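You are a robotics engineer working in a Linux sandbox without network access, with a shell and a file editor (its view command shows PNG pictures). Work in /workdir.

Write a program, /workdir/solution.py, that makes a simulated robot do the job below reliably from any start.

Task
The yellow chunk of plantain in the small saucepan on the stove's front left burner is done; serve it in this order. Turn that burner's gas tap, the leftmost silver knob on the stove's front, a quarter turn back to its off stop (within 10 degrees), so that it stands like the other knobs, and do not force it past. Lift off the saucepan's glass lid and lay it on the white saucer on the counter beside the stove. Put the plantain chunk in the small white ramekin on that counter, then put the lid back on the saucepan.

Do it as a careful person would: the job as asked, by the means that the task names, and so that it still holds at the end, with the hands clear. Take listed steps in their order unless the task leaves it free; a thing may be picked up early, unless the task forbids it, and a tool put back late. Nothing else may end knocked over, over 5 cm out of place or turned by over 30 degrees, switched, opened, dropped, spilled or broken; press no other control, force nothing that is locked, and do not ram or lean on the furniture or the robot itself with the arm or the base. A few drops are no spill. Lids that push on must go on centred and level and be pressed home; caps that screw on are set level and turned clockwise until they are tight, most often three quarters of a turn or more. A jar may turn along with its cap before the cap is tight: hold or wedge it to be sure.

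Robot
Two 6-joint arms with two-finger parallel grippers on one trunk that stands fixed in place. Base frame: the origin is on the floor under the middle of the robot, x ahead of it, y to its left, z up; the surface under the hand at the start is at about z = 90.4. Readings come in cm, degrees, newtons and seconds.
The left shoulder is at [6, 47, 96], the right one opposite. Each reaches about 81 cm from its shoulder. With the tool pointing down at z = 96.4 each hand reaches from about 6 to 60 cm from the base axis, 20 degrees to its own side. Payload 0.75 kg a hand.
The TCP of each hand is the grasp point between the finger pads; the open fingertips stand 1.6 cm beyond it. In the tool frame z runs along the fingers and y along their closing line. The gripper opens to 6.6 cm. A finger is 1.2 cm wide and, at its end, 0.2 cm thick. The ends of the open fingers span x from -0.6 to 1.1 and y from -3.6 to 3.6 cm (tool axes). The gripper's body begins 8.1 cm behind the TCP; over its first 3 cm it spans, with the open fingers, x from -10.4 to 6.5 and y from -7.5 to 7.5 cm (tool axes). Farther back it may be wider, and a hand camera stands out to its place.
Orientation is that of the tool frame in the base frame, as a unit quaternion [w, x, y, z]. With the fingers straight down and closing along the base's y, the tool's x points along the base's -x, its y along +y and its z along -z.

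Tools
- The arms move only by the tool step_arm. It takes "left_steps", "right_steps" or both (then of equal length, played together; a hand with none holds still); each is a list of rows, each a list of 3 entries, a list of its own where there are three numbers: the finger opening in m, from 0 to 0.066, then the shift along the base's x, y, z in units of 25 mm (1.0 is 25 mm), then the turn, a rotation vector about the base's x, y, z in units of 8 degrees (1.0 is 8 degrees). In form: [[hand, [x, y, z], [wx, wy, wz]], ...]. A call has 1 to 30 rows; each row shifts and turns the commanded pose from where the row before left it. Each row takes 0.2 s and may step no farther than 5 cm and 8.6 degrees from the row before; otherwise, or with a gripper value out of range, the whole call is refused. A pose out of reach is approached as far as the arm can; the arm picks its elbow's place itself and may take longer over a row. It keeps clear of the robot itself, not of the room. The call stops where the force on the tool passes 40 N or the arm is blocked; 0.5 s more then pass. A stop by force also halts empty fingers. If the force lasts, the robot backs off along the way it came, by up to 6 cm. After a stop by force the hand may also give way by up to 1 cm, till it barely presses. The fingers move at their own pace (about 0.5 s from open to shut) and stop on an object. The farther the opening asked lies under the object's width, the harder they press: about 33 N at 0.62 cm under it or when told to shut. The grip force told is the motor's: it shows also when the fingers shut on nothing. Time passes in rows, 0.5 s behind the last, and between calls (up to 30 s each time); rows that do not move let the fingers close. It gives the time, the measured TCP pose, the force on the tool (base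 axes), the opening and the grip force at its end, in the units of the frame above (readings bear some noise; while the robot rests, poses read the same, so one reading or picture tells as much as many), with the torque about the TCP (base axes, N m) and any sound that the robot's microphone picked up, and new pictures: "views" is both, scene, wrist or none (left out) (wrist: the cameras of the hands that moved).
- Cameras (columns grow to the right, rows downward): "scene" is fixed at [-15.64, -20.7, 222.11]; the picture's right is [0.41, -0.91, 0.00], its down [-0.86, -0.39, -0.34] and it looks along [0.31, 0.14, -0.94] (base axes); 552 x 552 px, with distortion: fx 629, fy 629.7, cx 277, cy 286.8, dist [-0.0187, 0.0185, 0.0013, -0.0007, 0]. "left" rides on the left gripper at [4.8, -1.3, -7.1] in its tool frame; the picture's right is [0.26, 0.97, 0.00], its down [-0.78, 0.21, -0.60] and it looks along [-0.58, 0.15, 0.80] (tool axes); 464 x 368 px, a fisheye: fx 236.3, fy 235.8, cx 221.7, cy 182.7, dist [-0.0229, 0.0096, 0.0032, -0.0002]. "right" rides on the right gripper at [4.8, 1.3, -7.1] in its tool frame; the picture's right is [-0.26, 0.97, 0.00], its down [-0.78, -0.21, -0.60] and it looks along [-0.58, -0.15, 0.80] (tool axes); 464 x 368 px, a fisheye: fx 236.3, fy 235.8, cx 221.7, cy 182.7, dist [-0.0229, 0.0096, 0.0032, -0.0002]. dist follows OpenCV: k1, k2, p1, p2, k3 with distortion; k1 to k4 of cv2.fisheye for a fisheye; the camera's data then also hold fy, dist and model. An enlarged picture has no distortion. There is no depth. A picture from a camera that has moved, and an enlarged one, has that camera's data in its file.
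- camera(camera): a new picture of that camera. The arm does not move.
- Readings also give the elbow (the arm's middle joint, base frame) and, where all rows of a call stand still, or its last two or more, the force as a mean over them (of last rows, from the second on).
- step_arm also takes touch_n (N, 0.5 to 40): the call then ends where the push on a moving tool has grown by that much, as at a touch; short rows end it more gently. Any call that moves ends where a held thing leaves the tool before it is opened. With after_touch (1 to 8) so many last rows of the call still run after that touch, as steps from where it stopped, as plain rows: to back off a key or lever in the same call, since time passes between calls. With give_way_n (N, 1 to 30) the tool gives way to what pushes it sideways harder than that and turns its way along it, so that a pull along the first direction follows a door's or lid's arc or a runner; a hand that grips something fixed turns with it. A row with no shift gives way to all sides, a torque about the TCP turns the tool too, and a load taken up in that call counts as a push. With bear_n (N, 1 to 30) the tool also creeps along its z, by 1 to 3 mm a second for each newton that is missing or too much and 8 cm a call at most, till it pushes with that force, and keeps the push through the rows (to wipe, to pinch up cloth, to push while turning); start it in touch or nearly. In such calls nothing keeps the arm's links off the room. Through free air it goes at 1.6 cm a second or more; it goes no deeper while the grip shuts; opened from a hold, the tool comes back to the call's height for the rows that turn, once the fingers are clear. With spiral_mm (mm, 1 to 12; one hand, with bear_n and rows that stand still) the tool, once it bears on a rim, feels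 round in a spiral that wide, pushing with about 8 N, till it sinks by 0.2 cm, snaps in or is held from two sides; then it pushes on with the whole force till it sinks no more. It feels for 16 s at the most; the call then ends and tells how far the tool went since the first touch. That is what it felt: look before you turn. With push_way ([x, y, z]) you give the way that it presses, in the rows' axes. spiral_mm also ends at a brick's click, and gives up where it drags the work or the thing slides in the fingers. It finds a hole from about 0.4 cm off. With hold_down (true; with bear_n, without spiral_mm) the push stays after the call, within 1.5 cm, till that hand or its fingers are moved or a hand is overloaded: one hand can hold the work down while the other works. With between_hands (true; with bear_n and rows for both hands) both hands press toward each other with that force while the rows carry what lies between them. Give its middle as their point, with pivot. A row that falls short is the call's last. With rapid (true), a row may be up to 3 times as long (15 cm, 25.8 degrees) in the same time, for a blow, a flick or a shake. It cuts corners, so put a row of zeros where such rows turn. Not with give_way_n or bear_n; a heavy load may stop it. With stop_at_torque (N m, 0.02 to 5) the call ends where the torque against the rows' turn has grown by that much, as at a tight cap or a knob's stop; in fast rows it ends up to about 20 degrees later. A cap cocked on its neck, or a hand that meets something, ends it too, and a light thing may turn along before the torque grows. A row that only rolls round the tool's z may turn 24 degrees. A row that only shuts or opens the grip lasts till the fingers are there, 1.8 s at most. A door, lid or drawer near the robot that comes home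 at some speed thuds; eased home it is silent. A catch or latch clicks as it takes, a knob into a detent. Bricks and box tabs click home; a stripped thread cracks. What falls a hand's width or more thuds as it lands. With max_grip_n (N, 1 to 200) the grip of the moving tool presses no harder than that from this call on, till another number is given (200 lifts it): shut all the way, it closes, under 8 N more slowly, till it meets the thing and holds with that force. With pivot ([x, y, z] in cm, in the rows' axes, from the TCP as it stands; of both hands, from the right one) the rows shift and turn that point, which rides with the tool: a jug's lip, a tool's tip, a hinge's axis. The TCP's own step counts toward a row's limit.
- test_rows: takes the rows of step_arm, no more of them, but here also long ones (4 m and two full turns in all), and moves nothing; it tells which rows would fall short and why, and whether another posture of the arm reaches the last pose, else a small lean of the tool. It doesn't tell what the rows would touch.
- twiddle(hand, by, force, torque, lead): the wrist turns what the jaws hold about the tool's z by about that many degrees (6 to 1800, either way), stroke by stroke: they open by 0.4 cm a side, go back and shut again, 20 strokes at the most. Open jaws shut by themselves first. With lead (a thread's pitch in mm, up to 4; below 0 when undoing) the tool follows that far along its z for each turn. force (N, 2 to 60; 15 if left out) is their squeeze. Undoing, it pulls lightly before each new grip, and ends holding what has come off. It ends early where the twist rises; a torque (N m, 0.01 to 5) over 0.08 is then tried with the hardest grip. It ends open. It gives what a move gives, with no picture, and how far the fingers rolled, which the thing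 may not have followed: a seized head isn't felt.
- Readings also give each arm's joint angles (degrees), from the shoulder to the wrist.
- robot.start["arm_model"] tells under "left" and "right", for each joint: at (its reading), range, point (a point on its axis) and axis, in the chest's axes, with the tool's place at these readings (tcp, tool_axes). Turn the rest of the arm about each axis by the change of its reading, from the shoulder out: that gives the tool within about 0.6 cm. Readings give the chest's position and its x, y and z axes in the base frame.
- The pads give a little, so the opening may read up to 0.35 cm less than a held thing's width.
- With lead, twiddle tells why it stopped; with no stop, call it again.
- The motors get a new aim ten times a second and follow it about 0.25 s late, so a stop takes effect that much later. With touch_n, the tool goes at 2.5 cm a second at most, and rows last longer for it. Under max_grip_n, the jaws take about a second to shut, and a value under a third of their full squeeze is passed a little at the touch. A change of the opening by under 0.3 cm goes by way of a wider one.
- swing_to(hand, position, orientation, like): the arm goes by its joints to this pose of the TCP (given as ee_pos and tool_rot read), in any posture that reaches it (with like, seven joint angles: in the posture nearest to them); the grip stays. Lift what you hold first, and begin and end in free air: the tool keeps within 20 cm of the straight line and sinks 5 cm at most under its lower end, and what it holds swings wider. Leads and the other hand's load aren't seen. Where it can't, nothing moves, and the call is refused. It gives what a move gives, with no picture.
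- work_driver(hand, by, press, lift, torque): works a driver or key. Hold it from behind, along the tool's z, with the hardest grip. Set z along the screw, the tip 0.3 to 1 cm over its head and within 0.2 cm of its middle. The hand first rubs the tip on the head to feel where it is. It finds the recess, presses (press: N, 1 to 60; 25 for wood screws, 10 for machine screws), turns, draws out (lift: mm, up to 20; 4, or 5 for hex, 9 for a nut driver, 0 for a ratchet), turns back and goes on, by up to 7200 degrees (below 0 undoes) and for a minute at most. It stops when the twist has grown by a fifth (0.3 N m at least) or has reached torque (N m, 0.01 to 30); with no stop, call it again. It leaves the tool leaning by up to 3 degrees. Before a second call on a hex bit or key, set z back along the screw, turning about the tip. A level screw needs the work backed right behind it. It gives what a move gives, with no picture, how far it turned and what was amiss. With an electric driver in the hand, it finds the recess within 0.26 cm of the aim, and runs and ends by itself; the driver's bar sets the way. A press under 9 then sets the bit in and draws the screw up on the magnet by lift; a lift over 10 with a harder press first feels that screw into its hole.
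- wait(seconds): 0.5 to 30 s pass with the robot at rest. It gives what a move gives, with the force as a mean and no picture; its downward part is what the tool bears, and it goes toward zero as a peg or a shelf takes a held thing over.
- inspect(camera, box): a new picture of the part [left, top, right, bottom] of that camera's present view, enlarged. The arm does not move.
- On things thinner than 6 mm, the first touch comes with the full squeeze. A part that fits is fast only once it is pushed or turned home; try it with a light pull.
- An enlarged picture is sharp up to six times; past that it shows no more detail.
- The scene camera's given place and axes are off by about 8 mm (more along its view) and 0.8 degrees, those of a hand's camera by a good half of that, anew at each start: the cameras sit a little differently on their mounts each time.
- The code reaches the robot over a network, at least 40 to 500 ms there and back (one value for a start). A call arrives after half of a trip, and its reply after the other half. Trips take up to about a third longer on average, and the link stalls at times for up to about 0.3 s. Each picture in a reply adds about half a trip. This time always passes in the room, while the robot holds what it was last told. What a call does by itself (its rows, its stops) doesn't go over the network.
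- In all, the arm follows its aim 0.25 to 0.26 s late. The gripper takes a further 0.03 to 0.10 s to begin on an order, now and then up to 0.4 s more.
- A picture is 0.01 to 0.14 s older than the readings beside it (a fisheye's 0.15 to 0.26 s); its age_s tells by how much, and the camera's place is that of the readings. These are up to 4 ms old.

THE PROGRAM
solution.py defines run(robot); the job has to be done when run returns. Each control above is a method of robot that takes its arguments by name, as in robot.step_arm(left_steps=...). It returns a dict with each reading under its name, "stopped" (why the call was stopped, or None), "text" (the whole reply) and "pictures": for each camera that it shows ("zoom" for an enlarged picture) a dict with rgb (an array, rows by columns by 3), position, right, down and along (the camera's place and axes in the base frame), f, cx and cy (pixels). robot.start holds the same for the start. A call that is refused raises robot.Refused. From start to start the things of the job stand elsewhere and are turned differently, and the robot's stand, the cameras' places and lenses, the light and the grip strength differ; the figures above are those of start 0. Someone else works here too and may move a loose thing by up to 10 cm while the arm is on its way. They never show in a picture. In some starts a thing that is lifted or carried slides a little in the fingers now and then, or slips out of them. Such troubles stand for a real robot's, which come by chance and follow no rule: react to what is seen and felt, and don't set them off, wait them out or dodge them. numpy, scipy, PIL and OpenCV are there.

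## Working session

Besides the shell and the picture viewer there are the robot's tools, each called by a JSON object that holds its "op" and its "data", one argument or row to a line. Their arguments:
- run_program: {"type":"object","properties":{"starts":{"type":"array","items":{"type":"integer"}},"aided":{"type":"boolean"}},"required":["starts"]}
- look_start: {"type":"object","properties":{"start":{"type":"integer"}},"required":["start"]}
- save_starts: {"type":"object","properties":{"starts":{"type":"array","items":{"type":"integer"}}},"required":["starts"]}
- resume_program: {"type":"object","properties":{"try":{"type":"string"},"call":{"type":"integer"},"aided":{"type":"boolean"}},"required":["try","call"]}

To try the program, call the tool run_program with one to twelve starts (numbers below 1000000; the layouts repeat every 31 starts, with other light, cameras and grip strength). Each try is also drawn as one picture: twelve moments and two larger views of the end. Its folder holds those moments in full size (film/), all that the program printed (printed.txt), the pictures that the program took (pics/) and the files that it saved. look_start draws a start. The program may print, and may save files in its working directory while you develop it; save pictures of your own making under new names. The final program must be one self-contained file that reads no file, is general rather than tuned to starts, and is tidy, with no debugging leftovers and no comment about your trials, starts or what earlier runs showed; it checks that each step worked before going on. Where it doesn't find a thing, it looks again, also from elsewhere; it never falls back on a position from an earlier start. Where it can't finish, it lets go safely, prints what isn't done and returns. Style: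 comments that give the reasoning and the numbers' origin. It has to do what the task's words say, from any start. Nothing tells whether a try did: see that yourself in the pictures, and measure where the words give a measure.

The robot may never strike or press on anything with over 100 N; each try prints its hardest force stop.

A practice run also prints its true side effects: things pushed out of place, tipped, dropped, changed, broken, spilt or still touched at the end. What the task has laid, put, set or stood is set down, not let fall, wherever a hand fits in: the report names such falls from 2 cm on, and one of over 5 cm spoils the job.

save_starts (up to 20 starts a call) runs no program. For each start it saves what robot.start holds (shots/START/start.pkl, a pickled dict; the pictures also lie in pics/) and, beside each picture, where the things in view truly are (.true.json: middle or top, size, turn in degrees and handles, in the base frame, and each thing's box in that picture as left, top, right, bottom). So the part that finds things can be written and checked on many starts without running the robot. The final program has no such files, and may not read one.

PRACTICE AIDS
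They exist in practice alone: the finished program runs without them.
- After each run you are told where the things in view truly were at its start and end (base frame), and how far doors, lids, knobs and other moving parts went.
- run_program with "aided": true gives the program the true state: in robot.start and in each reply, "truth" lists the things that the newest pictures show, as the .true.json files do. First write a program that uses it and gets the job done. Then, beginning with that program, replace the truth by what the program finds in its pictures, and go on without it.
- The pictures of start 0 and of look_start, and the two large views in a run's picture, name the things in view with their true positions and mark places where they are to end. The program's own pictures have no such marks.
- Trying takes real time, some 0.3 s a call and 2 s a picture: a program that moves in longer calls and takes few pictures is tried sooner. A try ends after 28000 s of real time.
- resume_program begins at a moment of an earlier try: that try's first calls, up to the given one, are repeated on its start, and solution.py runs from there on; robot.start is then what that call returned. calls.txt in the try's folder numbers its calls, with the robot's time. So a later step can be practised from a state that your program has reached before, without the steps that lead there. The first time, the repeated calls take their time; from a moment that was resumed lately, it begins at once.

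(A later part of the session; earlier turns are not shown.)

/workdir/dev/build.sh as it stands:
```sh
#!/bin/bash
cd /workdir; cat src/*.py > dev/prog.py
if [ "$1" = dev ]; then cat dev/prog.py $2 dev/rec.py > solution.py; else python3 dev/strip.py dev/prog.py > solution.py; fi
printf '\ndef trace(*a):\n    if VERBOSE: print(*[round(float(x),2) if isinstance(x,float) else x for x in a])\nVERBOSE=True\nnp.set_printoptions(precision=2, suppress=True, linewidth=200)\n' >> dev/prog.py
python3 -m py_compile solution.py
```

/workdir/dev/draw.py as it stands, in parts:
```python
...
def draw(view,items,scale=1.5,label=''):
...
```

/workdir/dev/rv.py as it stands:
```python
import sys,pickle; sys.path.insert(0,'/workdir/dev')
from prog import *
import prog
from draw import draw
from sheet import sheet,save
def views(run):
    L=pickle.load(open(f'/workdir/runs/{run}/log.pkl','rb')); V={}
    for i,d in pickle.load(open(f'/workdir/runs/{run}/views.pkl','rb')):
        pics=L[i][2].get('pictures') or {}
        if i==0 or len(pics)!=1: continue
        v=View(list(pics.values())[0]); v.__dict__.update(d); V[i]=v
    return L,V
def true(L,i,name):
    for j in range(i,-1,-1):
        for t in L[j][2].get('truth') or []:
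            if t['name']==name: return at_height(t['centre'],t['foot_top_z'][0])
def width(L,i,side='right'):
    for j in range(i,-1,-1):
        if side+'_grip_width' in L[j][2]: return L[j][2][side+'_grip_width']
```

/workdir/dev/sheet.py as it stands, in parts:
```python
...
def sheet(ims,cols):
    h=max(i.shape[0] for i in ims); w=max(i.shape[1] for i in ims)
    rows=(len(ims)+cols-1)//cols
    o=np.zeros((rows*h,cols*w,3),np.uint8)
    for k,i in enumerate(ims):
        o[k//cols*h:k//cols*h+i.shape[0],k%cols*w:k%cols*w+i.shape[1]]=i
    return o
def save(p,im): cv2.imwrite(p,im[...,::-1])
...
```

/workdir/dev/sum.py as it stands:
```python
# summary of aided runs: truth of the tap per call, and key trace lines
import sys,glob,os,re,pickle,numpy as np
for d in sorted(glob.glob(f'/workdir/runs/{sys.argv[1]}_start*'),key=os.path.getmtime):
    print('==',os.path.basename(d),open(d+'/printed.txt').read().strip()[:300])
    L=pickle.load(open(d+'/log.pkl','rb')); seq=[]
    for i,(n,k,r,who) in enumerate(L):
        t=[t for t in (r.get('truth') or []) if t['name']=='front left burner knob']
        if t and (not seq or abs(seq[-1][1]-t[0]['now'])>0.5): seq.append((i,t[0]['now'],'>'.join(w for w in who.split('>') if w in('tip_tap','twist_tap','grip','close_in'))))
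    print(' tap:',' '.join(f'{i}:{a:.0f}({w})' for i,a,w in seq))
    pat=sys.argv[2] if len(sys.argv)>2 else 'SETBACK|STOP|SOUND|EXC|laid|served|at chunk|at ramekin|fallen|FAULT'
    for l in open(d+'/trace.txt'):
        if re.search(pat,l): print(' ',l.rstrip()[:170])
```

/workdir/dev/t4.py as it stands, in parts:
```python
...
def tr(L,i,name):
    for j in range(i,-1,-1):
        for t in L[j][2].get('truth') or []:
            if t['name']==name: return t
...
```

{"op": "run_program", "data": {
  "starts": [0,7,8],
  "aided": true
}}

```text
start 0: the program ran to its end; ended at 298 s after 174 calls; force stops 0; side effects: none; picture: runs/018_start0/film.png
truly, at the start (base frame, cm): front left burner knob middle [28.1, -27.4, 85.4], turned to 90.0 degrees (shut 0.0, open 160.0); saucepan lid middle [43.5, -30.8, 103.0], turned -90.0 degrees; saucer middle [54.6, -3.6, 90.9], turned 97.0 degrees; fried plantain chunk middle [43.5, -30.8, 95.3], turned -90.0 degrees; ramekin middle [36.9, -1.3, 92.5], turned 55.0 degrees; saucepan middle [41.1, -36.7, 97.5], turned -112.0 degrees; stew pot lid middle [47.5, -59.0, 104.3], turned -90.0 degrees; oven knob middle [28.1, -45.0, 85.4], turned to 0.0 degrees (shut 0.0, open 210.0); back left burner knob middle [28.1, -34.9, 85.4], turned to 0.0 degrees (shut 0.0, open 160.0); stew pot middle [47.5, -59.0, 97.7], turned -30.0 degrees; back right burner knob middle [28.1, -54.8, 85.4], turned to 0.0 degrees (shut 0.0, open 160.0); spark button middle [28.5, -21.0, 85.1], slid to -0.0 (shut 0.0, open 0.4); front right burner knob middle [28.1, -62.6, 85.4], turned to 0.0 degrees (shut 0.0, open 160.0); tall pot lid middle [68.5, -31.8, 108.0], turned -90.0 degrees; tall pot middle [68.5, -31.8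, 99.6], turned -70.0 degrees
truly, at the end (base frame, cm): front left burner knob middle [28.1, -27.4, 85.4], turned to 90.0 degrees (shut 0.0, open 160.0); saucepan lid middle [43.5, -30.8, 103.0], turned -91.0 degrees; saucer middle [54.7, -3.6, 90.9], turned 97.0 degrees; fried plantain chunk middle [37.0, -1.2, 92.1], turned -59.0 degrees; ramekin middle [36.9, -1.3, 92.5], turned 55.0 degrees; saucepan middle [41.1, -36.7, 97.5], turned -112.0 degrees; stew pot lid middle [47.5, -59.0, 104.3], turned -90.0 degrees; oven knob middle [28.1, -45.0, 85.4], turned to 0.0 degrees (shut 0.0, open 210.0); stew pot middle [47.5, -59.0, 97.7], turned -30.0 degrees; back left burner knob middle [28.1, -34.9, 85.4], turned to 0.0 degrees (shut 0.0, open 160.0); back right burner knob middle [28.1, -54.8, 85.4], turned to 0.0 degrees (shut 0.0, open 160.0); front right burner knob middle [28.1, -62.6, 85.4], turned to 0.0 degrees (shut 0.0, open 160.0); spark button middle [28.5, -21.0, 85.1], slid to -0.0 (shut 0.0, open 0.4); tall pot lid middle [68.5, -31.8, 108.0], turned -90.0 degrees; tall pot middle [68.5, -31.8, 99.6], turned -70.0 degrees
truly, parts that move: front left burner knob turns from 0 (shut) to 160 (open) degrees: 90 at the start, 90 to 90 on the way, 90 at the end; oven knob turns from 0 (shut) to 210 (open) degrees: 0 at the start, 0 to 0 on the way, 0 at the end; back left burner knob turns from 0 (shut) to 160 (open) degrees: 0 at the start, 0 to 0 on the way, 0 at the end; back right burner knob turns from 0 (shut) to 160 (open) degrees: 0 at the start, 0 to 0 on the way, 0 at the end; spark button slides from 0 (shut) to 4 (open) mm: -0 at the start, -0 to -0 on the way, -0 at the end; front right burner knob turns from 0 (shut) to 160 (open) degrees: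 0 at the start, 0 to 0 on the way, 0 at the end; oven door turns from 0 (shut) to 88 (open) degrees: -0 at the start, -0 to -0 on the way, -0 at the end; hood fan turns from 0 (shut) to 360 (open) degrees: 0 at the start, 0 to 0 on the way, 0 at the end

start 7: the program ran to its end; ended at 227 s after 150 calls; force stops 0; side effects: none; picture: runs/018_start7/film.png
truly, at the start (base frame, cm): front left burner knob middle [28.1, -27.4, 85.4], turned to 90.0 degrees (shut 0.0, open 160.0); saucepan lid middle [43.5, -30.8, 103.0], turned -90.0 degrees; saucer middle [56.5, -7.0, 90.9], turned -135.0 degrees; fried plantain chunk middle [43.5, -30.8, 95.3], turned -90.0 degrees; ramekin middle [36.1, -1.3, 92.5], turned -155.0 degrees; saucepan middle [41.1, -36.7, 97.5], turned -112.0 degrees; back left burner knob middle [28.1, -34.9, 85.4], turned to 0.0 degrees (shut 0.0, open 160.0); oven knob middle [28.1, -45.0, 85.4], turned to 0.0 degrees (shut 0.0, open 210.0); spark button middle [28.5, -21.0, 85.1], slid to -0.0 (shut 0.0, open 0.4); stew pot lid middle [47.5, -59.0, 104.3], turned -90.0 degrees; gas valve middle [20.0, -70.8, 116.8], turned to -0.0 degrees (shut 0.0, open 90.0); back right burner knob middle [28.1, -54.8, 85.4], turned to 0.0 degrees (shut 0.0, open 160.0); stew pot middle [47.5, -59.0, 97.7], turned -30.0 degrees; front right burner knob middle [28.1, -62.6, 85.4], turned to 0.0 degrees (shut 0.0, open 160.0); tall pot lid middle [68.5, -31.8, 108.0], turned -90.0 degrees
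truly, at the end (base frame, cm): front left burner knob middle [28.1, -27.4, 85.4], turned to 90.0 degrees (shut 0.0, open 160.0); saucepan lid middle [43.5, -30.6, 103.0], turned -92.0 degrees; saucer middle [56.8, -7.1, 90.9], turned -139.0 degrees; fried plantain chunk middle [35.3, -2.4, 92.2], turned -8.0 degrees; ramekin middle [36.1, -1.3, 92.5], turned -155.0 degrees; saucepan middle [41.1, -36.7, 97.5], turned -112.0 degrees; back left burner knob middle [28.1, -34.9, 85.4], turned to 0.0 degrees (shut 0.0, open 160.0); oven knob middle [28.1, -45.0, 85.4], turned to 0.0 degrees (shut 0.0, open 210.0); spark button middle [28.5, -21.0, 85.1], slid to -0.0 (shut 0.0, open 0.4); stew pot lid middle [47.5, -59.0, 104.3], turned -90.0 degrees; gas valve middle [20.0, -70.8, 116.8], turned to -0.0 degrees (shut 0.0, open 90.0); back right burner knob middle [28.1, -54.8, 85.4], turned to 0.0 degrees (shut 0.0, open 160.0); stew pot middle [47.5, -59.0, 97.7], turned -30.0 degrees; tall pot lid middle [68.5, -31.8, 108.0], turned -90.0 degrees; front right burner knob middle [28.1, -62.6, 85.4], turned to 0.0 degrees (shut 0.0, open 160.0)
truly, parts that move: front left burner knob turns from 0 (shut) to 160 (open) degrees: 90 at the start, 90 to 90 on the way, 90 at the end; back left burner knob turns from 0 (shut) to 160 (open) degrees: 0 at the start, 0 to 0 on the way, 0 at the end; oven knob turns from 0 (shut) to 210 (open) degrees: 0 at the start, 0 to 0 on the way, 0 at the end; spark button slides from 0 (shut) to 4 (open) mm: -0 at the start, -0 to -0 on the way, -0 at the end; gas valve turns from 0 (shut) to 90 (open) degrees: -0 at the start, -0 to -0 on the way, -0 at the end; back right burner knob turns from 0 (shut) to 160 (open) degrees: 0 at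 the start, 0 to 0 on the way, 0 at the end; front right burner knob turns from 0 (shut) to 160 (open) degrees: 0 at the start, 0 to 0 on the way, 0 at the end; oven door turns from 0 (shut) to 88 (open) degrees: -0 at the start, -0 to -0 on the way, -0 at the end

start 8: the program ran to its end; ended at 275 s after 180 calls; force stops 0; side effects: none; picture: runs/018_start8/film.png
truly, at the start (base frame, cm): front left burner knob middle [28.1, -27.4, 85.4], turned to 90.0 degrees (shut 0.0, open 160.0); saucepan lid middle [43.5, -30.8, 103.0], turned -90.0 degrees; saucer middle [57.8, -5.7, 90.9], turned -93.0 degrees; fried plantain chunk middle [43.5, -30.8, 95.3], turned -90.0 degrees; ramekin middle [39.4, -4.7, 92.5], turned 174.0 degrees; saucepan middle [41.1, -36.7, 97.5], turned -112.0 degrees; back left burner knob middle [28.1, -34.9, 85.4], turned to 0.0 degrees (shut 0.0, open 160.0); stew pot lid middle [47.5, -59.0, 104.3], turned -90.0 degrees; oven knob middle [28.1, -45.0, 85.4], turned to 0.0 degrees (shut 0.0, open 210.0); spark button middle [28.5, -21.0, 85.1], slid to -0.0 (shut 0.0, open 0.4); stew pot middle [47.5, -59.0, 97.7], turned -30.0 degrees; back right burner knob middle [28.1, -54.8, 85.4], turned to 0.0 degrees (shut 0.0, open 160.0); tall pot lid middle [68.5, -31.8, 108.0], turned -90.0 degrees; tall pot middle [68.5, -31.8, 99.6], turned -70.0 degrees; front right burner knob middle [28.1, -62.6, 85.4], turned to 0.0 degrees (shut 0.0, open 160.0)
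truly, at the end (base frame, cm): front left burner knob middle [28.1, -27.4, 85.4], turned to 90.0 degrees (shut 0.0, open 160.0); saucepan lid middle [43.6, -31.0, 103.0], turned -90.0 degrees; saucer middle [57.8, -5.6, 90.9], turned -93.0 degrees; fried plantain chunk middle [39.3, -4.3, 92.1], turned 35.0 degrees; ramekin middle [39.4, -4.6, 92.5], turned 174.0 degrees; saucepan middle [41.1, -36.7, 97.5], turned -112.0 degrees; back left burner knob middle [28.1, -34.9, 85.4], turned to 0.0 degrees (shut 0.0, open 160.0); stew pot lid middle [47.5, -59.0, 104.3], turned -90.0 degrees; oven knob middle [28.1, -45.0, 85.4], turned to 0.0 degrees (shut 0.0, open 210.0); spark button middle [28.5, -21.0, 85.1], slid to -0.0 (shut 0.0, open 0.4); stew pot middle [47.5, -59.0, 97.7], turned -30.0 degrees; back right burner knob middle [28.1, -54.8, 85.4], turned to 0.0 degrees (shut 0.0, open 160.0); tall pot lid middle [68.5, -31.8, 108.0], turned -90.0 degrees
truly, parts that move: front left burner knob turns from 0 (shut) to 160 (open) degrees: 90 at the start, 90 to 90 on the way, 90 at the end; back left burner knob turns from 0 (shut) to 160 (open) degrees: 0 at the start, 0 to 0 on the way, 0 at the end; oven knob turns from 0 (shut) to 210 (open) degrees: 0 at the start, 0 to 0 on the way, 0 at the end; spark button slides from 0 (shut) to 4 (open) mm: -0 at the start, -0 to -0 on the way, -0 at the end; back right burner knob turns from 0 (shut) to 160 (open) degrees: 0 at the start, 0 to 0 on the way, 0 at the end; front right burner knob turns from 0 (shut) to 160 (open) degrees: 0 at the start, 0 to 0 on the way, 0 at the end; oven door turns from 0 (shut) to 88 (open) degrees: -0 at the start, -0 to -0 on the way, -0 at the end; hood fan turns from 0 (shut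) to 360 (open) degrees: 0 at the start, 0 to 0 on the way, 0 at the end
```

```bash
cd /workdir; python3 dev/sum.py 018 'SETBACK|STOP|SOUND|EXC|laid|served|at chunk|at ramekin|fallen|FAULT|plan ' | cut -c1-220
```

```text
== 018_start7 
 tap: 0:90()
  #0 FAULTS ['lid-saucepan-far-17', 'pla-ramekin-near-5']
  #13 plan right 30 [(30, 'right'), (48.5, 'right'), (inf, 'left'), (inf, 'left')]
  #32 SOUND heard: thud
  #34 FAULT lid-saucepan-far-17 [ 50.43 -14.72 107.45] [('saucepan lid', [50.2, -13.3, 95.0], 6), ('fried plantain chunk', [43.5, -30.8, 95.3], 0)]
  #34 SETBACK the right arm was stopped: the held thing left the tool
  #35 SETBACK the lid slipped out of the fingers
  #38 fallen scene Sighting(pos=array([ 49.03, -13.15,  98.58]), up=array([0.01, 0.11, 0.99]), score=np.float64(0.5366839327553447))
  #44 fallen wrist Sighting(pos=array([ 49.29, -12.53,  97.28]), up=array([0.03, 0.1 , 0.99]), score=np.float64(0.6031261444091797))
  #44 plan right 30 [(30, 'right'), (48.5, 'right'), (inf, 'left'), (inf, 'left')]
  #72 laid saucer [0.   0.34 0.22] [ 0.02 -0.68]
  #85 at chunk True [ 0.01 -0.04 -0.06] 0.68 4.00
  #95 FAULT pla-ramekin-near-5 [ 34.38  -4.98 102.52] [('saucepan lid', [57.0, -7.0, 94.1], 1), ('fried plantain chunk', [35.3, -2.4, 92.2], 91)]
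  #95 SETBACK the right arm was stopped: the held thing left the tool
  #96 SETBACK the plantain slipped out of the fingers
  #111 fallen plantain [34.26 -1.75 92.77]
  #111 plan right 32 [(32, 'right'), (48.7, 'right'), (inf, 'left'), (inf, 'left')]
  #148 laid saucepan [-0.19  0.2   0.08] [0.07 0.3 ]
== 018_start8 
 tap: 0:90()
  #0 FAULTS ['lid-saucer-near-6', 'pla-saucepan-far-11']
  #13 plan right 36 [(36, 'right'), (49.1, 'right'), (inf, 'left'), (inf, 'left')]
  #35 FAULT lid-saucer-near-6 [ 53.78  -8.68 103.62] [('saucepan lid', [50.1, -10.7, 94.0], 12), ('fried plantain chunk', [43.5, -30.8, 95.3], 0)]
  #35 SETBACK the right arm was stopped: the held thing left the tool
  #36 SETBACK the lid slipped out of the fingers
  #40 fallen scene Sighting(pos=array([ 49.56, -10.35,  97.62]), up=array([-0.2 , -0.08,  0.98]), score=np.float64(0.5088972756356904))
  #46 fallen wrist Sighting(pos=array([ 49.89, -11.29,  96.01]), up=array([-0.17, -0.1 ,  0.98]), score=np.float64(0.5416231513919687))
  #46 plan right 36 [(36, 'right'), (49.1, 'right'), (54, 'left'), (50.8, 'left')]
  #78 laid saucer [0.12 0.13 0.09] [-0.39 -0.52]
  #92 at chunk True [-0.01 -0.06 -0.03] 0.65 4.00
  #98 SOUND heard: thud
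  #100 FAULT pla-saucepan-far-11 [ 40.76 -19.35 108.15] [('saucepan lid', [58.0, -5.6, 94.1], 2), ('fried plantain chunk', [41.3, -11.1, 91.7], 180)]
  #100 SETBACK the right arm was stopped: the held thing left the tool
  #101 SETBACK the plantain slipped out of the fingers
  #113 fallen plantain [ 41.4  -11.49  92.33]
  #123 at chunk True [-0.05  0.02 -0.02] 0.37 4.00
  #138 at ramekin True [ 0.05 -0.04 -0.11] [ 0.06  0.08 -2.25] 4.00
  #143 served [ 0.01  0.42 -1.8 ]
  #143 plan right 36 [(36, 'right'), (49.1, 'right'), (inf, 'left'), (inf, 'left')]
  #178 laid saucepan [ 0.02 -0.28  0.09] [-0.03  0.1 ]
== 018_start0 
 tap: 0:90()
  #0 FAULTS ['lid-saucepan-up-7', 'pla-saucepan-far-20']
  #13 plan right 32 [(32, 'right'), (48.7, 'right'), (inf, 'left'), (inf, 'left')]
  #32 FAULT lid-saucepan-up-7 [ 43.63 -30.64 109.16] [('saucepan lid', [43.7, -30.9, 103.0], 0), ('fried plantain chunk', [43.5, -30.8, 95.3], 0)]
  #32 SETBACK the right arm was stopped: the held thing left the tool
  #33 SETBACK the lid slipped out of the fingers
  #36 fallen scene Sighting(pos=array([ 45.75, -30.81,  99.78]), up=array([-0.06,  0.04,  1.  ]), score=np.float64(0.46911247884194684))
  #41 fallen wrist Sighting(pos=array([ 43.68, -30.84, 105.17]), up=array([-0.,  0.,  1.]), score=np.float64(0.43058361937132394))
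  #41 plan right 32 [(32, 'right'), (48.7, 'right'), (inf, 'left'), (inf, 'left')]
  #73 laid saucer [ 0.32  0.2  -0.04] [-0.06 -0.01]
  #87 at chunk True [ 0.06  0.05 -0.07] 0.67 4.00
  #94 SOUND heard: thud
  #96 FAULT pla-saucepan-far-20 [ 36.9  -10.94 104.07] [('saucepan lid', [54.8, -3.5, 94.1], 1), ('fried plantain chunk', [36.9, -11.6, 91.7], 0)]
  #96 SETBACK the right arm was stopped: the held thing left the tool
  #97 SETBACK the plantain slipped out of the fingers
  #110 fallen plantain [ 36.97 -11.1   91.87]
  #119 at chunk True [-0.01 -0.04  0.02] 1.00 4.00
  #133 at ramekin True [-0.03 -0.03 -0.28] [ 0.1   0.15 -2.35] 7.00
  #138 served [ 0.18  0.31 -1.8 ]
  #138 plan right 34 [(34, 'right'), (48.9, 'right'), (inf, 'left'), (49.9, 'left')]
  #172 laid saucepan [-0.06 -0.03  0.06] [-0.14 -0.05]
```

```bash
cd /workdir/dev; python3 mkfault.py 18:lid-saucepan-far-7,move-put_plantain-ramekin/-6/7,move-take_lid-lid/7/-6 16:move-lay_lid-ramekin/6/-7,lid-saucer-near-12,lid-saucepan-near-11 14:lid-saucepan-far-11,pla-saucepan-far-5,move-lay_lid-saucepan/-5/6 && ./build.sh dev dev/fault.py
```

```text
(no output)
```

{"op": "run_program", "data": {
  "starts": [18,16,14],
  "aided": true
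}}

```text
start 18: the program ran to its end; ended at 494 s after 138 calls; force stops 0; side effects: saucepan lid was dropped, not set down; saucepan lid was let fall 13 cm into its place; picture: runs/019_start18/film.png
truly, at the start (base frame, cm): front left burner knob middle [38.1, -17.4, 85.4], turned to 90.0 degrees (shut 0.0, open 160.0); saucepan lid middle [53.5, -20.8, 103.0], turned -90.0 degrees; saucer middle [60.6, 14.4, 90.9], turned 88.0 degrees; fried plantain chunk middle [53.5, -20.8, 95.3], turned -90.0 degrees; ramekin middle [45.4, 2.1, 92.5], turned 93.0 degrees; saucepan middle [51.1, -26.7, 97.5], turned -112.0 degrees; back left burner knob middle [38.1, -24.9, 85.4], turned to 0.0 degrees (shut 0.0, open 160.0); spark button middle [38.5, -11.0, 85.1], slid to -0.0 (shut 0.0, open 0.4); oven knob middle [38.1, -35.0, 85.4], turned to 0.0 degrees (shut 0.0, open 210.0); gas valve middle [30.0, -60.8, 116.8], turned to -0.0 degrees (shut 0.0, open 90.0); back right burner knob middle [38.1, -44.8, 85.4], turned to 0.0 degrees (shut 0.0, open 160.0); stew pot lid middle [57.5, -49.0, 104.3], turned -90.0 degrees
truly, at the end (base frame, cm): front left burner knob middle [38.1, -17.4, 85.4], turned to 90.0 degrees (shut 0.0, open 160.0); saucepan lid middle [45.9, -6.0, 93.3], turned 136.0 degrees; saucer middle [60.6, 14.4, 90.9], turned 88.0 degrees; fried plantain chunk middle [53.5, -20.8, 95.3], turned -90.0 degrees; ramekin middle [45.2, 2.9, 92.5], turned 91.0 degrees; saucepan middle [51.1, -26.7, 97.5], turned -112.0 degrees; back left burner knob middle [38.1, -24.9, 85.4], turned to 0.0 degrees (shut 0.0, open 160.0); spark button middle [38.5, -11.0, 85.1], slid to -0.0 (shut 0.0, open 0.4); oven knob middle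 [38.1, -35.0, 85.4], turned to 0.0 degrees (shut 0.0, open 210.0); gas valve middle [30.0, -60.8, 116.8], turned to -0.0 degrees (shut 0.0, open 90.0); back right burner knob middle [38.1, -44.8, 85.4], turned to 0.0 degrees (shut 0.0, open 160.0); stew pot lid middle [57.5, -49.0, 104.3], turned -90.0 degrees
truly, parts that move: front left burner knob turns from 0 (shut) to 160 (open) degrees: 90 at the start, 90 to 90 on the way, 90 at the end; back left burner knob turns from 0 (shut) to 160 (open) degrees: 0 at the start, 0 to 0 on the way, 0 at the end; spark button slides from 0 (shut) to 4 (open) mm: -0 at the start, -0 to -0 on the way, -0 at the end; oven knob turns from 0 (shut) to 210 (open) degrees: 0 at the start, 0 to 0 on the way, 0 at the end; gas valve turns from 0 (shut) to 90 (open) degrees: -0 at the start, -0 to -0 on the way, -0 at the end; back right burner knob turns from 0 (shut) to 160 (open) degrees: 0 at the start, 0 to 0 on the way, 0 at the end; front right burner knob turns from 0 (shut) to 160 (open) degrees: 0 at the start, 0 to 0 on the way, 0 at the end; oven door turns from 0 (shut) to 88 (open) degrees: -0 at the start, -0 to -0 on the way, -0 at the end
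Not done: lay the lid on the saucer; put the plantain in the ramekin; put the lid back on the saucepan. The reason: the lid was not found lying with its knob up.

start 16: the program ran to its end; ended at 444 s after 270 calls; force stops 0; side effects: none; picture: runs/019_start16/film.png
truly, at the start (base frame, cm): front left burner knob middle [28.1, -17.4, 85.4], turned to 90.0 degrees (shut 0.0, open 160.0); saucepan lid middle [43.5, -20.8, 103.0], turned -90.0 degrees; saucer middle [55.6, 7.7, 90.9], turned -11.0 degrees; fried plantain chunk middle [43.5, -20.8, 95.3], turned -90.0 degrees; ramekin middle [35.0, 4.8, 92.5], turned -72.0 degrees; saucepan middle [41.1, -26.7, 97.5], turned -112.0 degrees; back left burner knob middle [28.1, -24.9, 85.4], turned to 0.0 degrees (shut 0.0, open 160.0); spark button middle [28.5, -11.0, 85.1], slid to -0.0 (shut 0.0, open 0.4); oven knob middle [28.1, -35.0, 85.4], turned to 0.0 degrees (shut 0.0, open 210.0); stew pot lid middle [47.5, -49.0, 104.3], turned -90.0 degrees; stew pot middle [47.5, -49.0, 97.7], turned -30.0 degrees; back right burner knob middle [28.1, -44.8, 85.4], turned to 0.0 degrees (shut 0.0, open 160.0); tall pot lid middle [68.5, -21.8, 108.0], turned -90.0 degrees; tall pot middle [68.5, -21.8, 99.6], turned -70.0 degrees; front right burner knob middle [28.1, -52.6, 85.4], turned to 0.0 degrees (shut 0.0, open 160.0)
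truly, at the end (base frame, cm): front left burner knob middle [28.1, -17.4, 85.4], turned to 90.0 degrees (shut 0.0, open 160.0); saucepan lid middle [43.4, -20.6, 103.0], turned -92.0 degrees; saucer middle [55.6, 7.3, 90.9], turned -16.0 degrees; fried plantain chunk middle [35.5, 6.0, 92.1], turned -61.0 degrees; ramekin middle [34.9, 5.3, 92.5], turned -68.0 degrees; saucepan middle [41.1, -26.7, 97.5], turned -112.0 degrees; back left burner knob middle [28.1, -24.9, 85.4], turned to 0.0 degrees (shut 0.0, open 160.0); spark button middle [28.5, -11.0, 85.1], slid to -0.0 (shut 0.0, open 0.4); oven knob middle [28.1, -35.0, 85.4], turned to 0.0 degrees (shut 0.0, open 210.0); stew pot lid middle [47.5, -49.0, 104.3], turned -90.0 degrees; stew pot middle [47.5, -49.0, 97.7], turned -30.0 degrees; back right burner knob middle [28.1, -44.8, 85.4], turned to 0.0 degrees (shut 0.0, open 160.0); tall pot lid middle [68.5, -21.8, 108.0], turned -90.0 degrees; tall pot middle [68.5, -21.8, 99.6], turned -70.0 degrees; front right burner knob middle [28.1, -52.6, 85.4], turned to 0.0 degrees (shut 0.0, open 160.0)
truly, parts that move: front left burner knob turns from 0 (shut) to 160 (open) degrees: 90 at the start, 90 to 90 on the way, 90 at the end; back left burner knob turns from 0 (shut) to 160 (open) degrees: 0 at the start, 0 to 0 on the way, 0 at the end; spark button slides from 0 (shut) to 4 (open) mm: -0 at the start, -0 to -0 on the way, -0 at the end; oven knob turns from 0 (shut) to 210 (open) degrees: 0 at the start, 0 to 0 on the way, 0 at the end; back right burner knob turns from 0 (shut) to 160 (open) degrees: 0 at the start, 0 to 0 on the way, 0 at the end; front right burner knob turns from 0 (shut) to 160 (open) degrees: 0 at the start, 0 to 0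 on the way, 0 at the end; oven door turns from 0 (shut) to 88 (open) degrees: -0 at the start, -0 to -0 on the way, -0 at the end; gas valve turns from 0 (shut) to 90 (open) degrees: -0 at the start, -0 to -0 on the way, -0 at the end

start 14: the program ran to its end; ended at 358 s after 214 calls; force stops 0; side effects: none; picture: runs/019_start14/film.png
truly, at the start (base frame, cm): front left burner knob middle [28.1, -32.4, 85.4], turned to 90.0 degrees (shut 0.0, open 160.0); saucepan lid middle [43.5, -35.8, 103.0], turned -90.0 degrees; saucer middle [56.3, -4.2, 90.9], turned -92.0 degrees; fried plantain chunk middle [43.5, -35.8, 95.3], turned -90.0 degrees; ramekin middle [35.1, -12.1, 92.5], turned -21.0 degrees; saucepan middle [41.1, -41.7, 97.5], turned -112.0 degrees; back left burner knob middle [28.1, -39.9, 85.4], turned to 0.0 degrees (shut 0.0, open 160.0); spark button middle [28.5, -26.0, 85.1], slid to -0.0 (shut 0.0, open 0.4); oven knob middle [28.1, -50.0, 85.4], turned to 0.0 degrees (shut 0.0, open 210.0); stew pot lid middle [47.5, -64.0, 104.3], turned -90.0 degrees; back right burner knob middle [28.1, -59.8, 85.4], turned to 0.0 degrees (shut 0.0, open 160.0); stew pot middle [47.5, -64.0, 97.7], turned -30.0 degrees; tall pot lid middle [68.5, -36.8, 108.0], turned -90.0 degrees
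truly, at the end (base frame, cm): front left burner knob middle [28.1, -32.4, 85.4], turned to 90.0 degrees (shut 0.0, open 160.0); saucepan lid middle [43.5, -36.0, 103.0], turned -61.0 degrees; saucer middle [56.3, -4.2, 90.9], turned -92.0 degrees; fried plantain chunk middle [34.3, -12.0, 92.2], turned -83.0 degrees; ramekin middle [34.0, -11.7, 92.5], turned -16.0 degrees; saucepan middle [41.1, -41.7, 97.5], turned -112.0 degrees; back left burner knob middle [28.1, -39.9, 85.4], turned to 0.0 degrees (shut 0.0, open 160.0); spark button middle [28.5, -26.0, 85.1], slid to -0.0 (shut 0.0, open 0.4); oven knob middle [28.1, -50.0, 85.4], turned to 0.0 degrees (shut 0.0, open 210.0); stew pot lid middle [47.5, -64.0, 104.3], turned -90.0 degrees; back right burner knob middle [28.1, -59.8, 85.4], turned to 0.0 degrees (shut 0.0, open 160.0); stew pot middle [47.5, -64.0, 97.7], turned -30.0 degrees; tall pot lid middle [68.5, -36.8, 108.0], turned -90.0 degrees
truly, parts that move: front left burner knob turns from 0 (shut) to 160 (open) degrees: 90 at the start, 90 to 90 on the way, 90 at the end; back left burner knob turns from 0 (shut) to 160 (open) degrees: 0 at the start, 0 to 0 on the way, 0 at the end; spark button slides from 0 (shut) to 4 (open) mm: -0 at the start, -0 to -0 on the way, -0 at the end; oven knob turns from 0 (shut) to 210 (open) degrees: 0 at the start, 0 to 0 on the way, 0 at the end; back right burner knob turns from 0 (shut) to 160 (open) degrees: 0 at the start, 0 to 0 on the way, 0 at the end; front right burner knob turns from 0 (shut) to 160 (open) degrees: 0 at the start, 0 to 0 on the way, 0 at the end; oven door turns from 0 (shut) to 88 (open) degrees: -0 at the start, -0 to -0 on the way, -0 at the end; hood fan turns from 0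 (shut) to 360 (open) degrees: 0 at the start, 0 to 0 on the way, 0 at the end
```

```bash
cd /workdir; python3 dev/sum.py 019 'SETBACK|STOP|SOUND|EXC|laid|served|at chunk|at ramekin|fallen|FAULT|plan ' | cut -c1-200 | sed 's/np.float64//; s/Sighting//; s/array//g' | awk '/fallen (scene|wrist)/{n++; if(n>9 && n<30) next} {print}'
```

```text
== 019_start14 
 tap: 0:90()
  #0 FAULTS ['lid-saucepan-far-11', 'pla-saucepan-far-5', 'move-lay_lid-saucepan/-5/6']
  #13 plan right 36 [(36, 'right'), (49.1, 'right'), (inf, 'left'), (inf, 'left')]
  #33 FAULT lid-saucepan-far-11 [ 47.5  -24.33 108.95] [('saucepan lid', [45.8, -17.6, 93.0], 3), ('fried plantain chunk', [43.5, -35.8, 95.3], 0)]
  #33 SETBACK the right arm was stopped: the held thing left the tool
  #34 SETBACK the lid slipped out of the fingers
  #37 fallen scene (pos=([ 44.39, -17.01,  98.09]), up=([-0.01,  0.05,  1.  ]), score=(0.4696371684702792))
  #42 fallen wrist (pos=([ 45.49, -17.5 ,  95.11]), up=([0.01, 0.05, 1.  ]), score=(0.5652055230759482))
  #42 plan right 36 [(36, 'right'), (49.1, 'right'), (inf, 'left'), (inf, 'left')]
  #74 laid ramekin [-0.07  0.17 -0.2 ] [0.62 0.66]
  #74 plan right 36 [(36, 'right'), (50, 'left')]
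  #105 laid saucer [-0.09 -0.04  0.14] [0.02 1.  ]
  #119 at chunk True [0.07 0.05 0.01] 0.66 4.00
  #126 FAULT pla-saucepan-far-5 [ 41.1  -30.69 108.18] [('saucepan lid', [56.3, -4.3, 94.1], 1), ('fried plantain chunk', [42.4, -32.4, 95.4], 91)]
  #126 SETBACK the right arm was stopped: the held thing left the tool
  #127 SETBACK the plantain slipped out of the fingers
  #139 fallen plantain [ 42.43 -32.91  96.38]
  #149 at chunk True [ 0.05 -0.04  0.05] -0.06 15.51
  #164 at ramekin True [-0.02 -0.09  0.01] [ 0.06  0.08 -1.85] 4.00
  #169 served [ 0.38 -0.27 -1.8 ]
  #169 plan right 35 [(35, 'right'), (49.0, 'right'), (inf, 'left'), (50.5, 'left')]
  #185 FAULT move-lay_lid-saucepan/-5/6
  #193 SETBACK the saucepan was not where it had been
  #196 SETBACK the saucepan was not where it had been
  #212 laid saucepan [ 0.02 -0.15  0.09] [-0.27  0.36]
== 019_start16 
 tap: 0:90()
  #0 FAULTS ['move-lay_lid-ramekin/6/-7', 'lid-saucer-near-12', 'lid-saucepan-near-11']
  #13 plan right 27 [(inf, 'right'), (48.2, 'right'), (inf, 'left'), (inf, 'left')]
  #28 FAULT move-lay_lid-ramekin/6/-7
  #34 SETBACK the ramekin was not where it had been
  #51 laid ramekin [ 0.33 -0.14 -0.22] [-0.11  0.36]
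  #51 plan left 26 [(inf, 'right'), (26, 'left')]
  #77 FAULT lid-saucer-near-12 [ 43.6    8.02 103.23] [('saucepan lid', [42.9, 13.0, 93.3], 5), ('fried plantain chunk', [43.5, -20.8, 95.3], 0)]
  #77 SETBACK the left arm was stopped: the held thing left the tool
  #78 SETBACK the lid slipped out of the fingers
  #82 fallen scene (pos=([40.91, 14.26, 98.44]), up=([-0.19,  0.02,  0.98]), score=(0.33627139119540944))
  #89 fallen wrist (pos=([41.98, 12.06, 95.7 ]), up=([-0.07,  0.05,  1.  ]), score=(0.5271260087306683))
  #89 plan left 26 [(inf, 'right'), (49.7, 'right'), (26, 'left'), (48.1, 'left')]
  #97 SETBACK the lid was not where it had been
  #98 plan left 26 [(inf, 'right'), (50.9, 'right'), (26, 'left'), (48.1, 'left')]
  #130 laid saucer [-0.08 -0.29 -0.04] [1.14 0.65]
  #144 at chunk True [-0.07  0.07  0.  ] 0.59 4.00
  #158 at ramekin True [ 0.05 -0.06  0.06] [ 0.23  0.42 -1.65] 19.00
  #163 served [ 0.62  1.15 -1.8 ]
  #163 plan left 30 [(53, 'right'), (50.8, 'right'), (inf, 'left'), (48.5, 'left')]
  #202 laid ramekin [-0.14 -0.1  -0.21] [-0.02 -0.36]
  #202 plan right 24 [(24, 'right'), (inf, 'left')]
  #225 FAULT lid-saucepan-near-11 [ 38.17 -12.96 110.18] [('saucepan lid', [36.3, -4.7, 94.4], 17), ('fried plantain chunk', [35.5, 6.0, 92.1], 0)]
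  #225 SETBACK the right arm was stopped: the held thing left the tool
  #225 SETBACK the lid slipped out of the fingers
  #228 fallen scene (pos=([35.18, -2.36, 98.33]), up=([0.01, 0.3 , 0.96]), score=(0.30913741194357086))
  #233 fallen wrist (pos=([36.54, -3.82, 96.55]), up=([0.03, 0.31, 0.95]), score=(0.4559305935371213))
  #233 plan right 7 [(7, 'right'), (48.1, 'right'), (inf, 'left'), (48.1, 'left')]
  #268 laid saucepan [ 0.   -0.01  0.02] [-0.06  0.49]
== 019_start18 Not done: lay the lid on the saucer; put the plantain in the ramekin; put the lid back on the saucepan. The reason: the lid was not found lying with its knob up.
 tap: 0:90()
  #0 FAULTS ['lid-saucepan-far-7', 'move-put_plantain-ramekin/-6/7', 'move-take_lid-lid/7/-6']
  #13 plan right 30 [(inf, 'right'), (48.6, 'right'), (inf, 'left'), (inf, 'left')]
  #33 FAULT lid-saucepan-far-7 [ 50.   -14.74 109.03] [('saucepan lid', [45.9, -6.0, 93.3], 169), ('fried plantain chunk', [53.5, -20.8, 95.3], 0)]
  #33 SETBACK the right arm was stopped: the held thing left the tool
  #34 SETBACK the lid slipped out of the fingers
  #37 fallen scene (pos=([ 54.81, -17.76,  98.89]), up=([ 0.62, -0.02,  0.78]), score=(0.1587451171875))
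  #42 fallen wrist (pos=([ 56.63, -19.71,  97.17]), up=([0.39, 0.07, 0.92]), score=(0.3104901535566463))
  #45 fallen wrist (pos=([ 60.67, -17.67,  93.38]), up=([0.41, 0.13, 0.9 ]), score=(0.34491894766688347))
  #45 plan right 30 [(inf, 'right'), (48.6, 'right'), (inf, 'left'), (inf, 'left')]
  #63 SETBACK the lid was not found
  #76 SETBACK the lid was not found lying with its knob up
  #91 SETBACK the lid was not found lying with its knob up
  #106 SETBACK the lid was not found lying with its knob up
  #121 SETBACK the lid was not found lying with its knob up
  #136 SETBACK the lid was not found lying with its knob up
```

View /workdir/runs/019_start18/film.png

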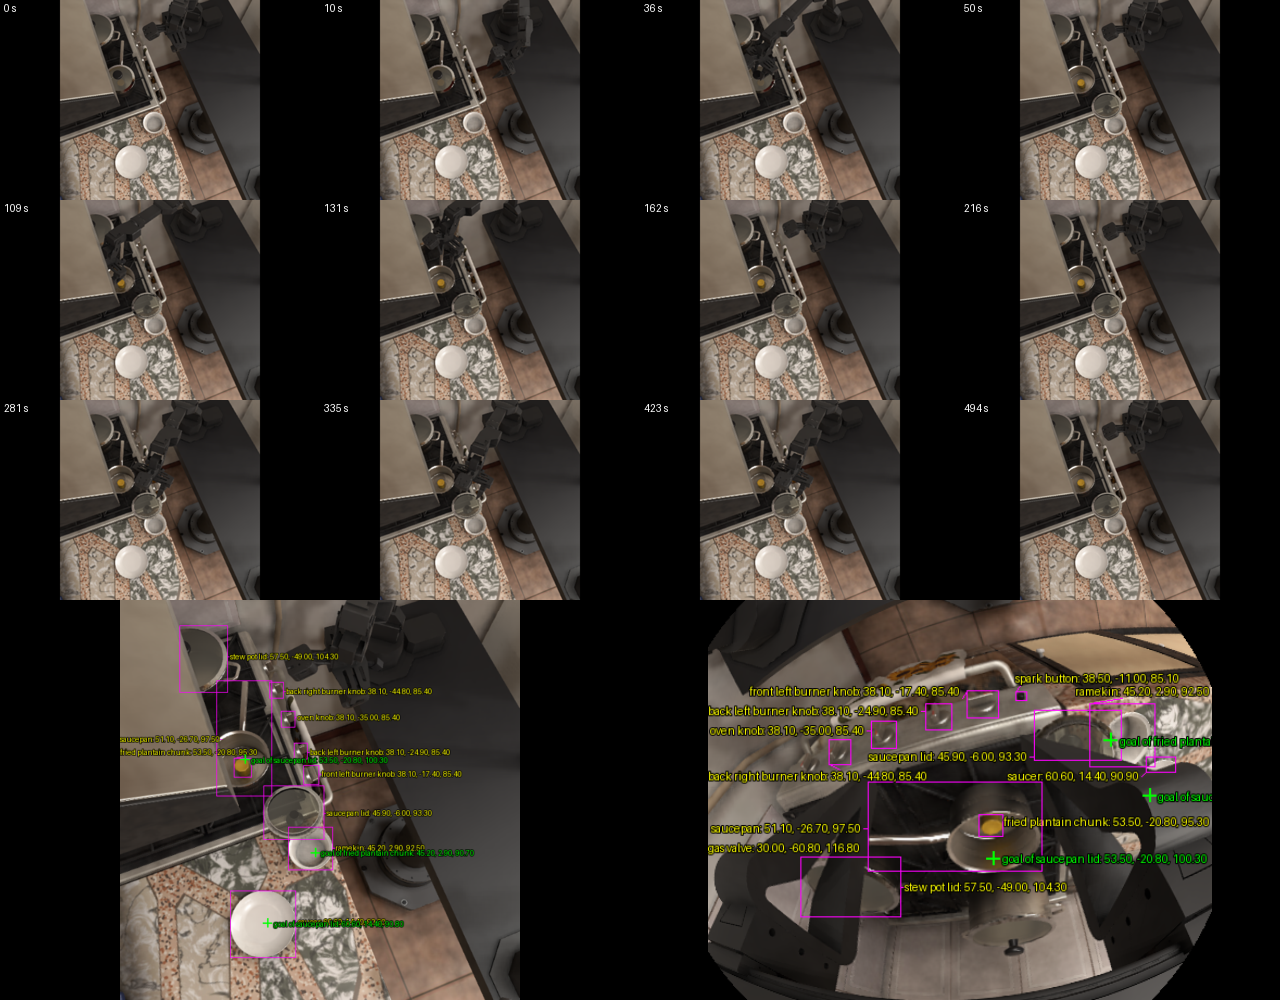

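```bash
cd /workdir/dev; awk -F'[# ]' '$2>=186 && $2<=203' ../runs/019_start14/trace.txt | cut -c1-150; echo; awk -F'[# ]' '$2>=89 && $2<=104' ../runs/019_start16/trace.txt | cut -c1-150; python3 - <<'E'
from t4 import *
for run in ('019_start14','019_start16'):
    L,V=views(run); last=None
    for i in range(len(L)):
        t=tr(L,i,'ramekin'); k=(t['centre'],t['yaw'])
        if k!=last: print(run,'ram',i,k,L[i][3][-70:]); last=k
ims=[]
L,V=views('019_start14'); ims+=[draw(V[i],[],1.0,str(i)) for i in (192,193,195,196) if i in V]
L,V=views('019_start16'); ims+=[draw(V[i],[],1.0,str(i)) for i in range(93,98) if i in V]
save('a.png',sheet(ims,4))
E
```

```text
#192 held [ 0.81 -0.01  0.35] lean [-12.53  -4.37] 0.48 3.97
#192 sight saucepan 3.00 [ 37.45 -32.93 100.69] lean [ 0.65 -0.24] 0.19 moved [-0.95 -3.22 -0.43]
#193 sight saucepan 14.00 [ 37.02 -34.56 101.14] lean [-0.82  0.13] 0.40 moved [-1.38 -4.86  0.01]
#193 SETBACK the saucepan was not where it had been
#195 held [ 0.83 -0.01  0.35] lean [-1.06 -0.28] 0.48 3.97
#195 sight saucepan 3.00 [ 37.41 -34.14 100.75] lean [ 0.75 -0.09] 0.13 moved [ 0.39  0.43 -0.39]
#196 sight saucepan 14.00 [ 43.62 -35.92 101.14] lean [0.31 0.34] 0.60 moved [ 6.6  -1.36  0.  ]
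#196 SETBACK the saucepan was not where it had been
#199 held [ 0.83 -0.02  0.35] lean [ 0.12 -0.04] 0.42 3.97
#199 sight saucepan 3.00 [ 43.35 -35.8  101.06] lean [-0.21  0.18] 0.55 moved [-0.28  0.12 -0.08]
#201 held [ 0.84 -0.02  0.33] lean [-0.11 -0.25] 0.45 3.97
#201 sight saucepan 0.80 [ 43.44 -35.81 101.05] lean [-0.04  0.47] 0.54 moved [ 0.09 -0.02 -0.02]
#203 held [ 0.83 -0.02  0.34] lean [-0.75 -0.13] 0.46 3.97
#203 sight saucepan 0.80 [ 43.32 -35.73 101.17] lean [0.04 1.01] 0.45 moved [-0.07  0.07  0.12]

#89 fallen wrist Sighting(pos=array([41.98, 12.06, 95.7 ]), up=array([-0.07,  0.05,  1.  ]), score=np.float64(0.5271260087306683))
#89 plan left 26 [(inf, 'right'), (49.7, 'right'), (26, 'left'), (48.1, 'left')]
#93 sight lid 3.00 [42.24 12.4  95.75] lean [-4.24  2.17] 0.49 moved [0.27 0.34 0.05]
#95 sight lid 3.00 [43.9  14.45 94.38] lean [-2.53 -0.24] 0.02 moved [ 1.66  2.05 -1.37]
#96 sight lid 14.00 [54.84  7.69 95.75] lean [-4.    0.97] 0.31 moved [12.6  -4.71 -0.  ]
#97 sight lid 14.00 [39.17 18.31 95.28] lean [-1.23 -0.  ] 0.48 moved [-3.07  5.91 -0.47]
#97 SETBACK the lid was not where it had been
#98 plan left 26 [(inf, 'right'), (50.9, 'right'), (26, 'left'), (48.1, 'left')]
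#102 sight lid 3.00 [38.87 18.16 95.14] lean [ 0.42 -0.59] 0.55 moved [-0.3  -0.15 -0.14]
#104 sight lid 3.00 [38.96 18.2  95.12] lean [ 0.12 -0.35] 0.50 moved [ 0.1   0.04 -0.02]
019_start14 ram 0 ([35.1, -12.1, 92.5], -21.0) 
019_start14 ram 31 ([34.0, -11.6, 92.5], -16.0) persist>move_lid>g>lay_lid>travel>go>shift>_fplay>play
019_start14 ram 70 ([34.0, -11.7, 92.5], -16.0) persist>move_lid>g>lay_lid>release>grip>_fplay>play
019_start16 ram 0 ([35.0, 4.8, 92.5], -72.0) 
019_start16 ram 75 ([34.9, 4.8, 92.5], -71.0) persist>move_lid>g>lay_lid>travel>go>shift>_fplay>play
019_start16 ram 223 ([34.9, 5.3, 92.5], -68.0) persist>move_lid>g>lay_lid>travel>go>shift>_fplay>play
```

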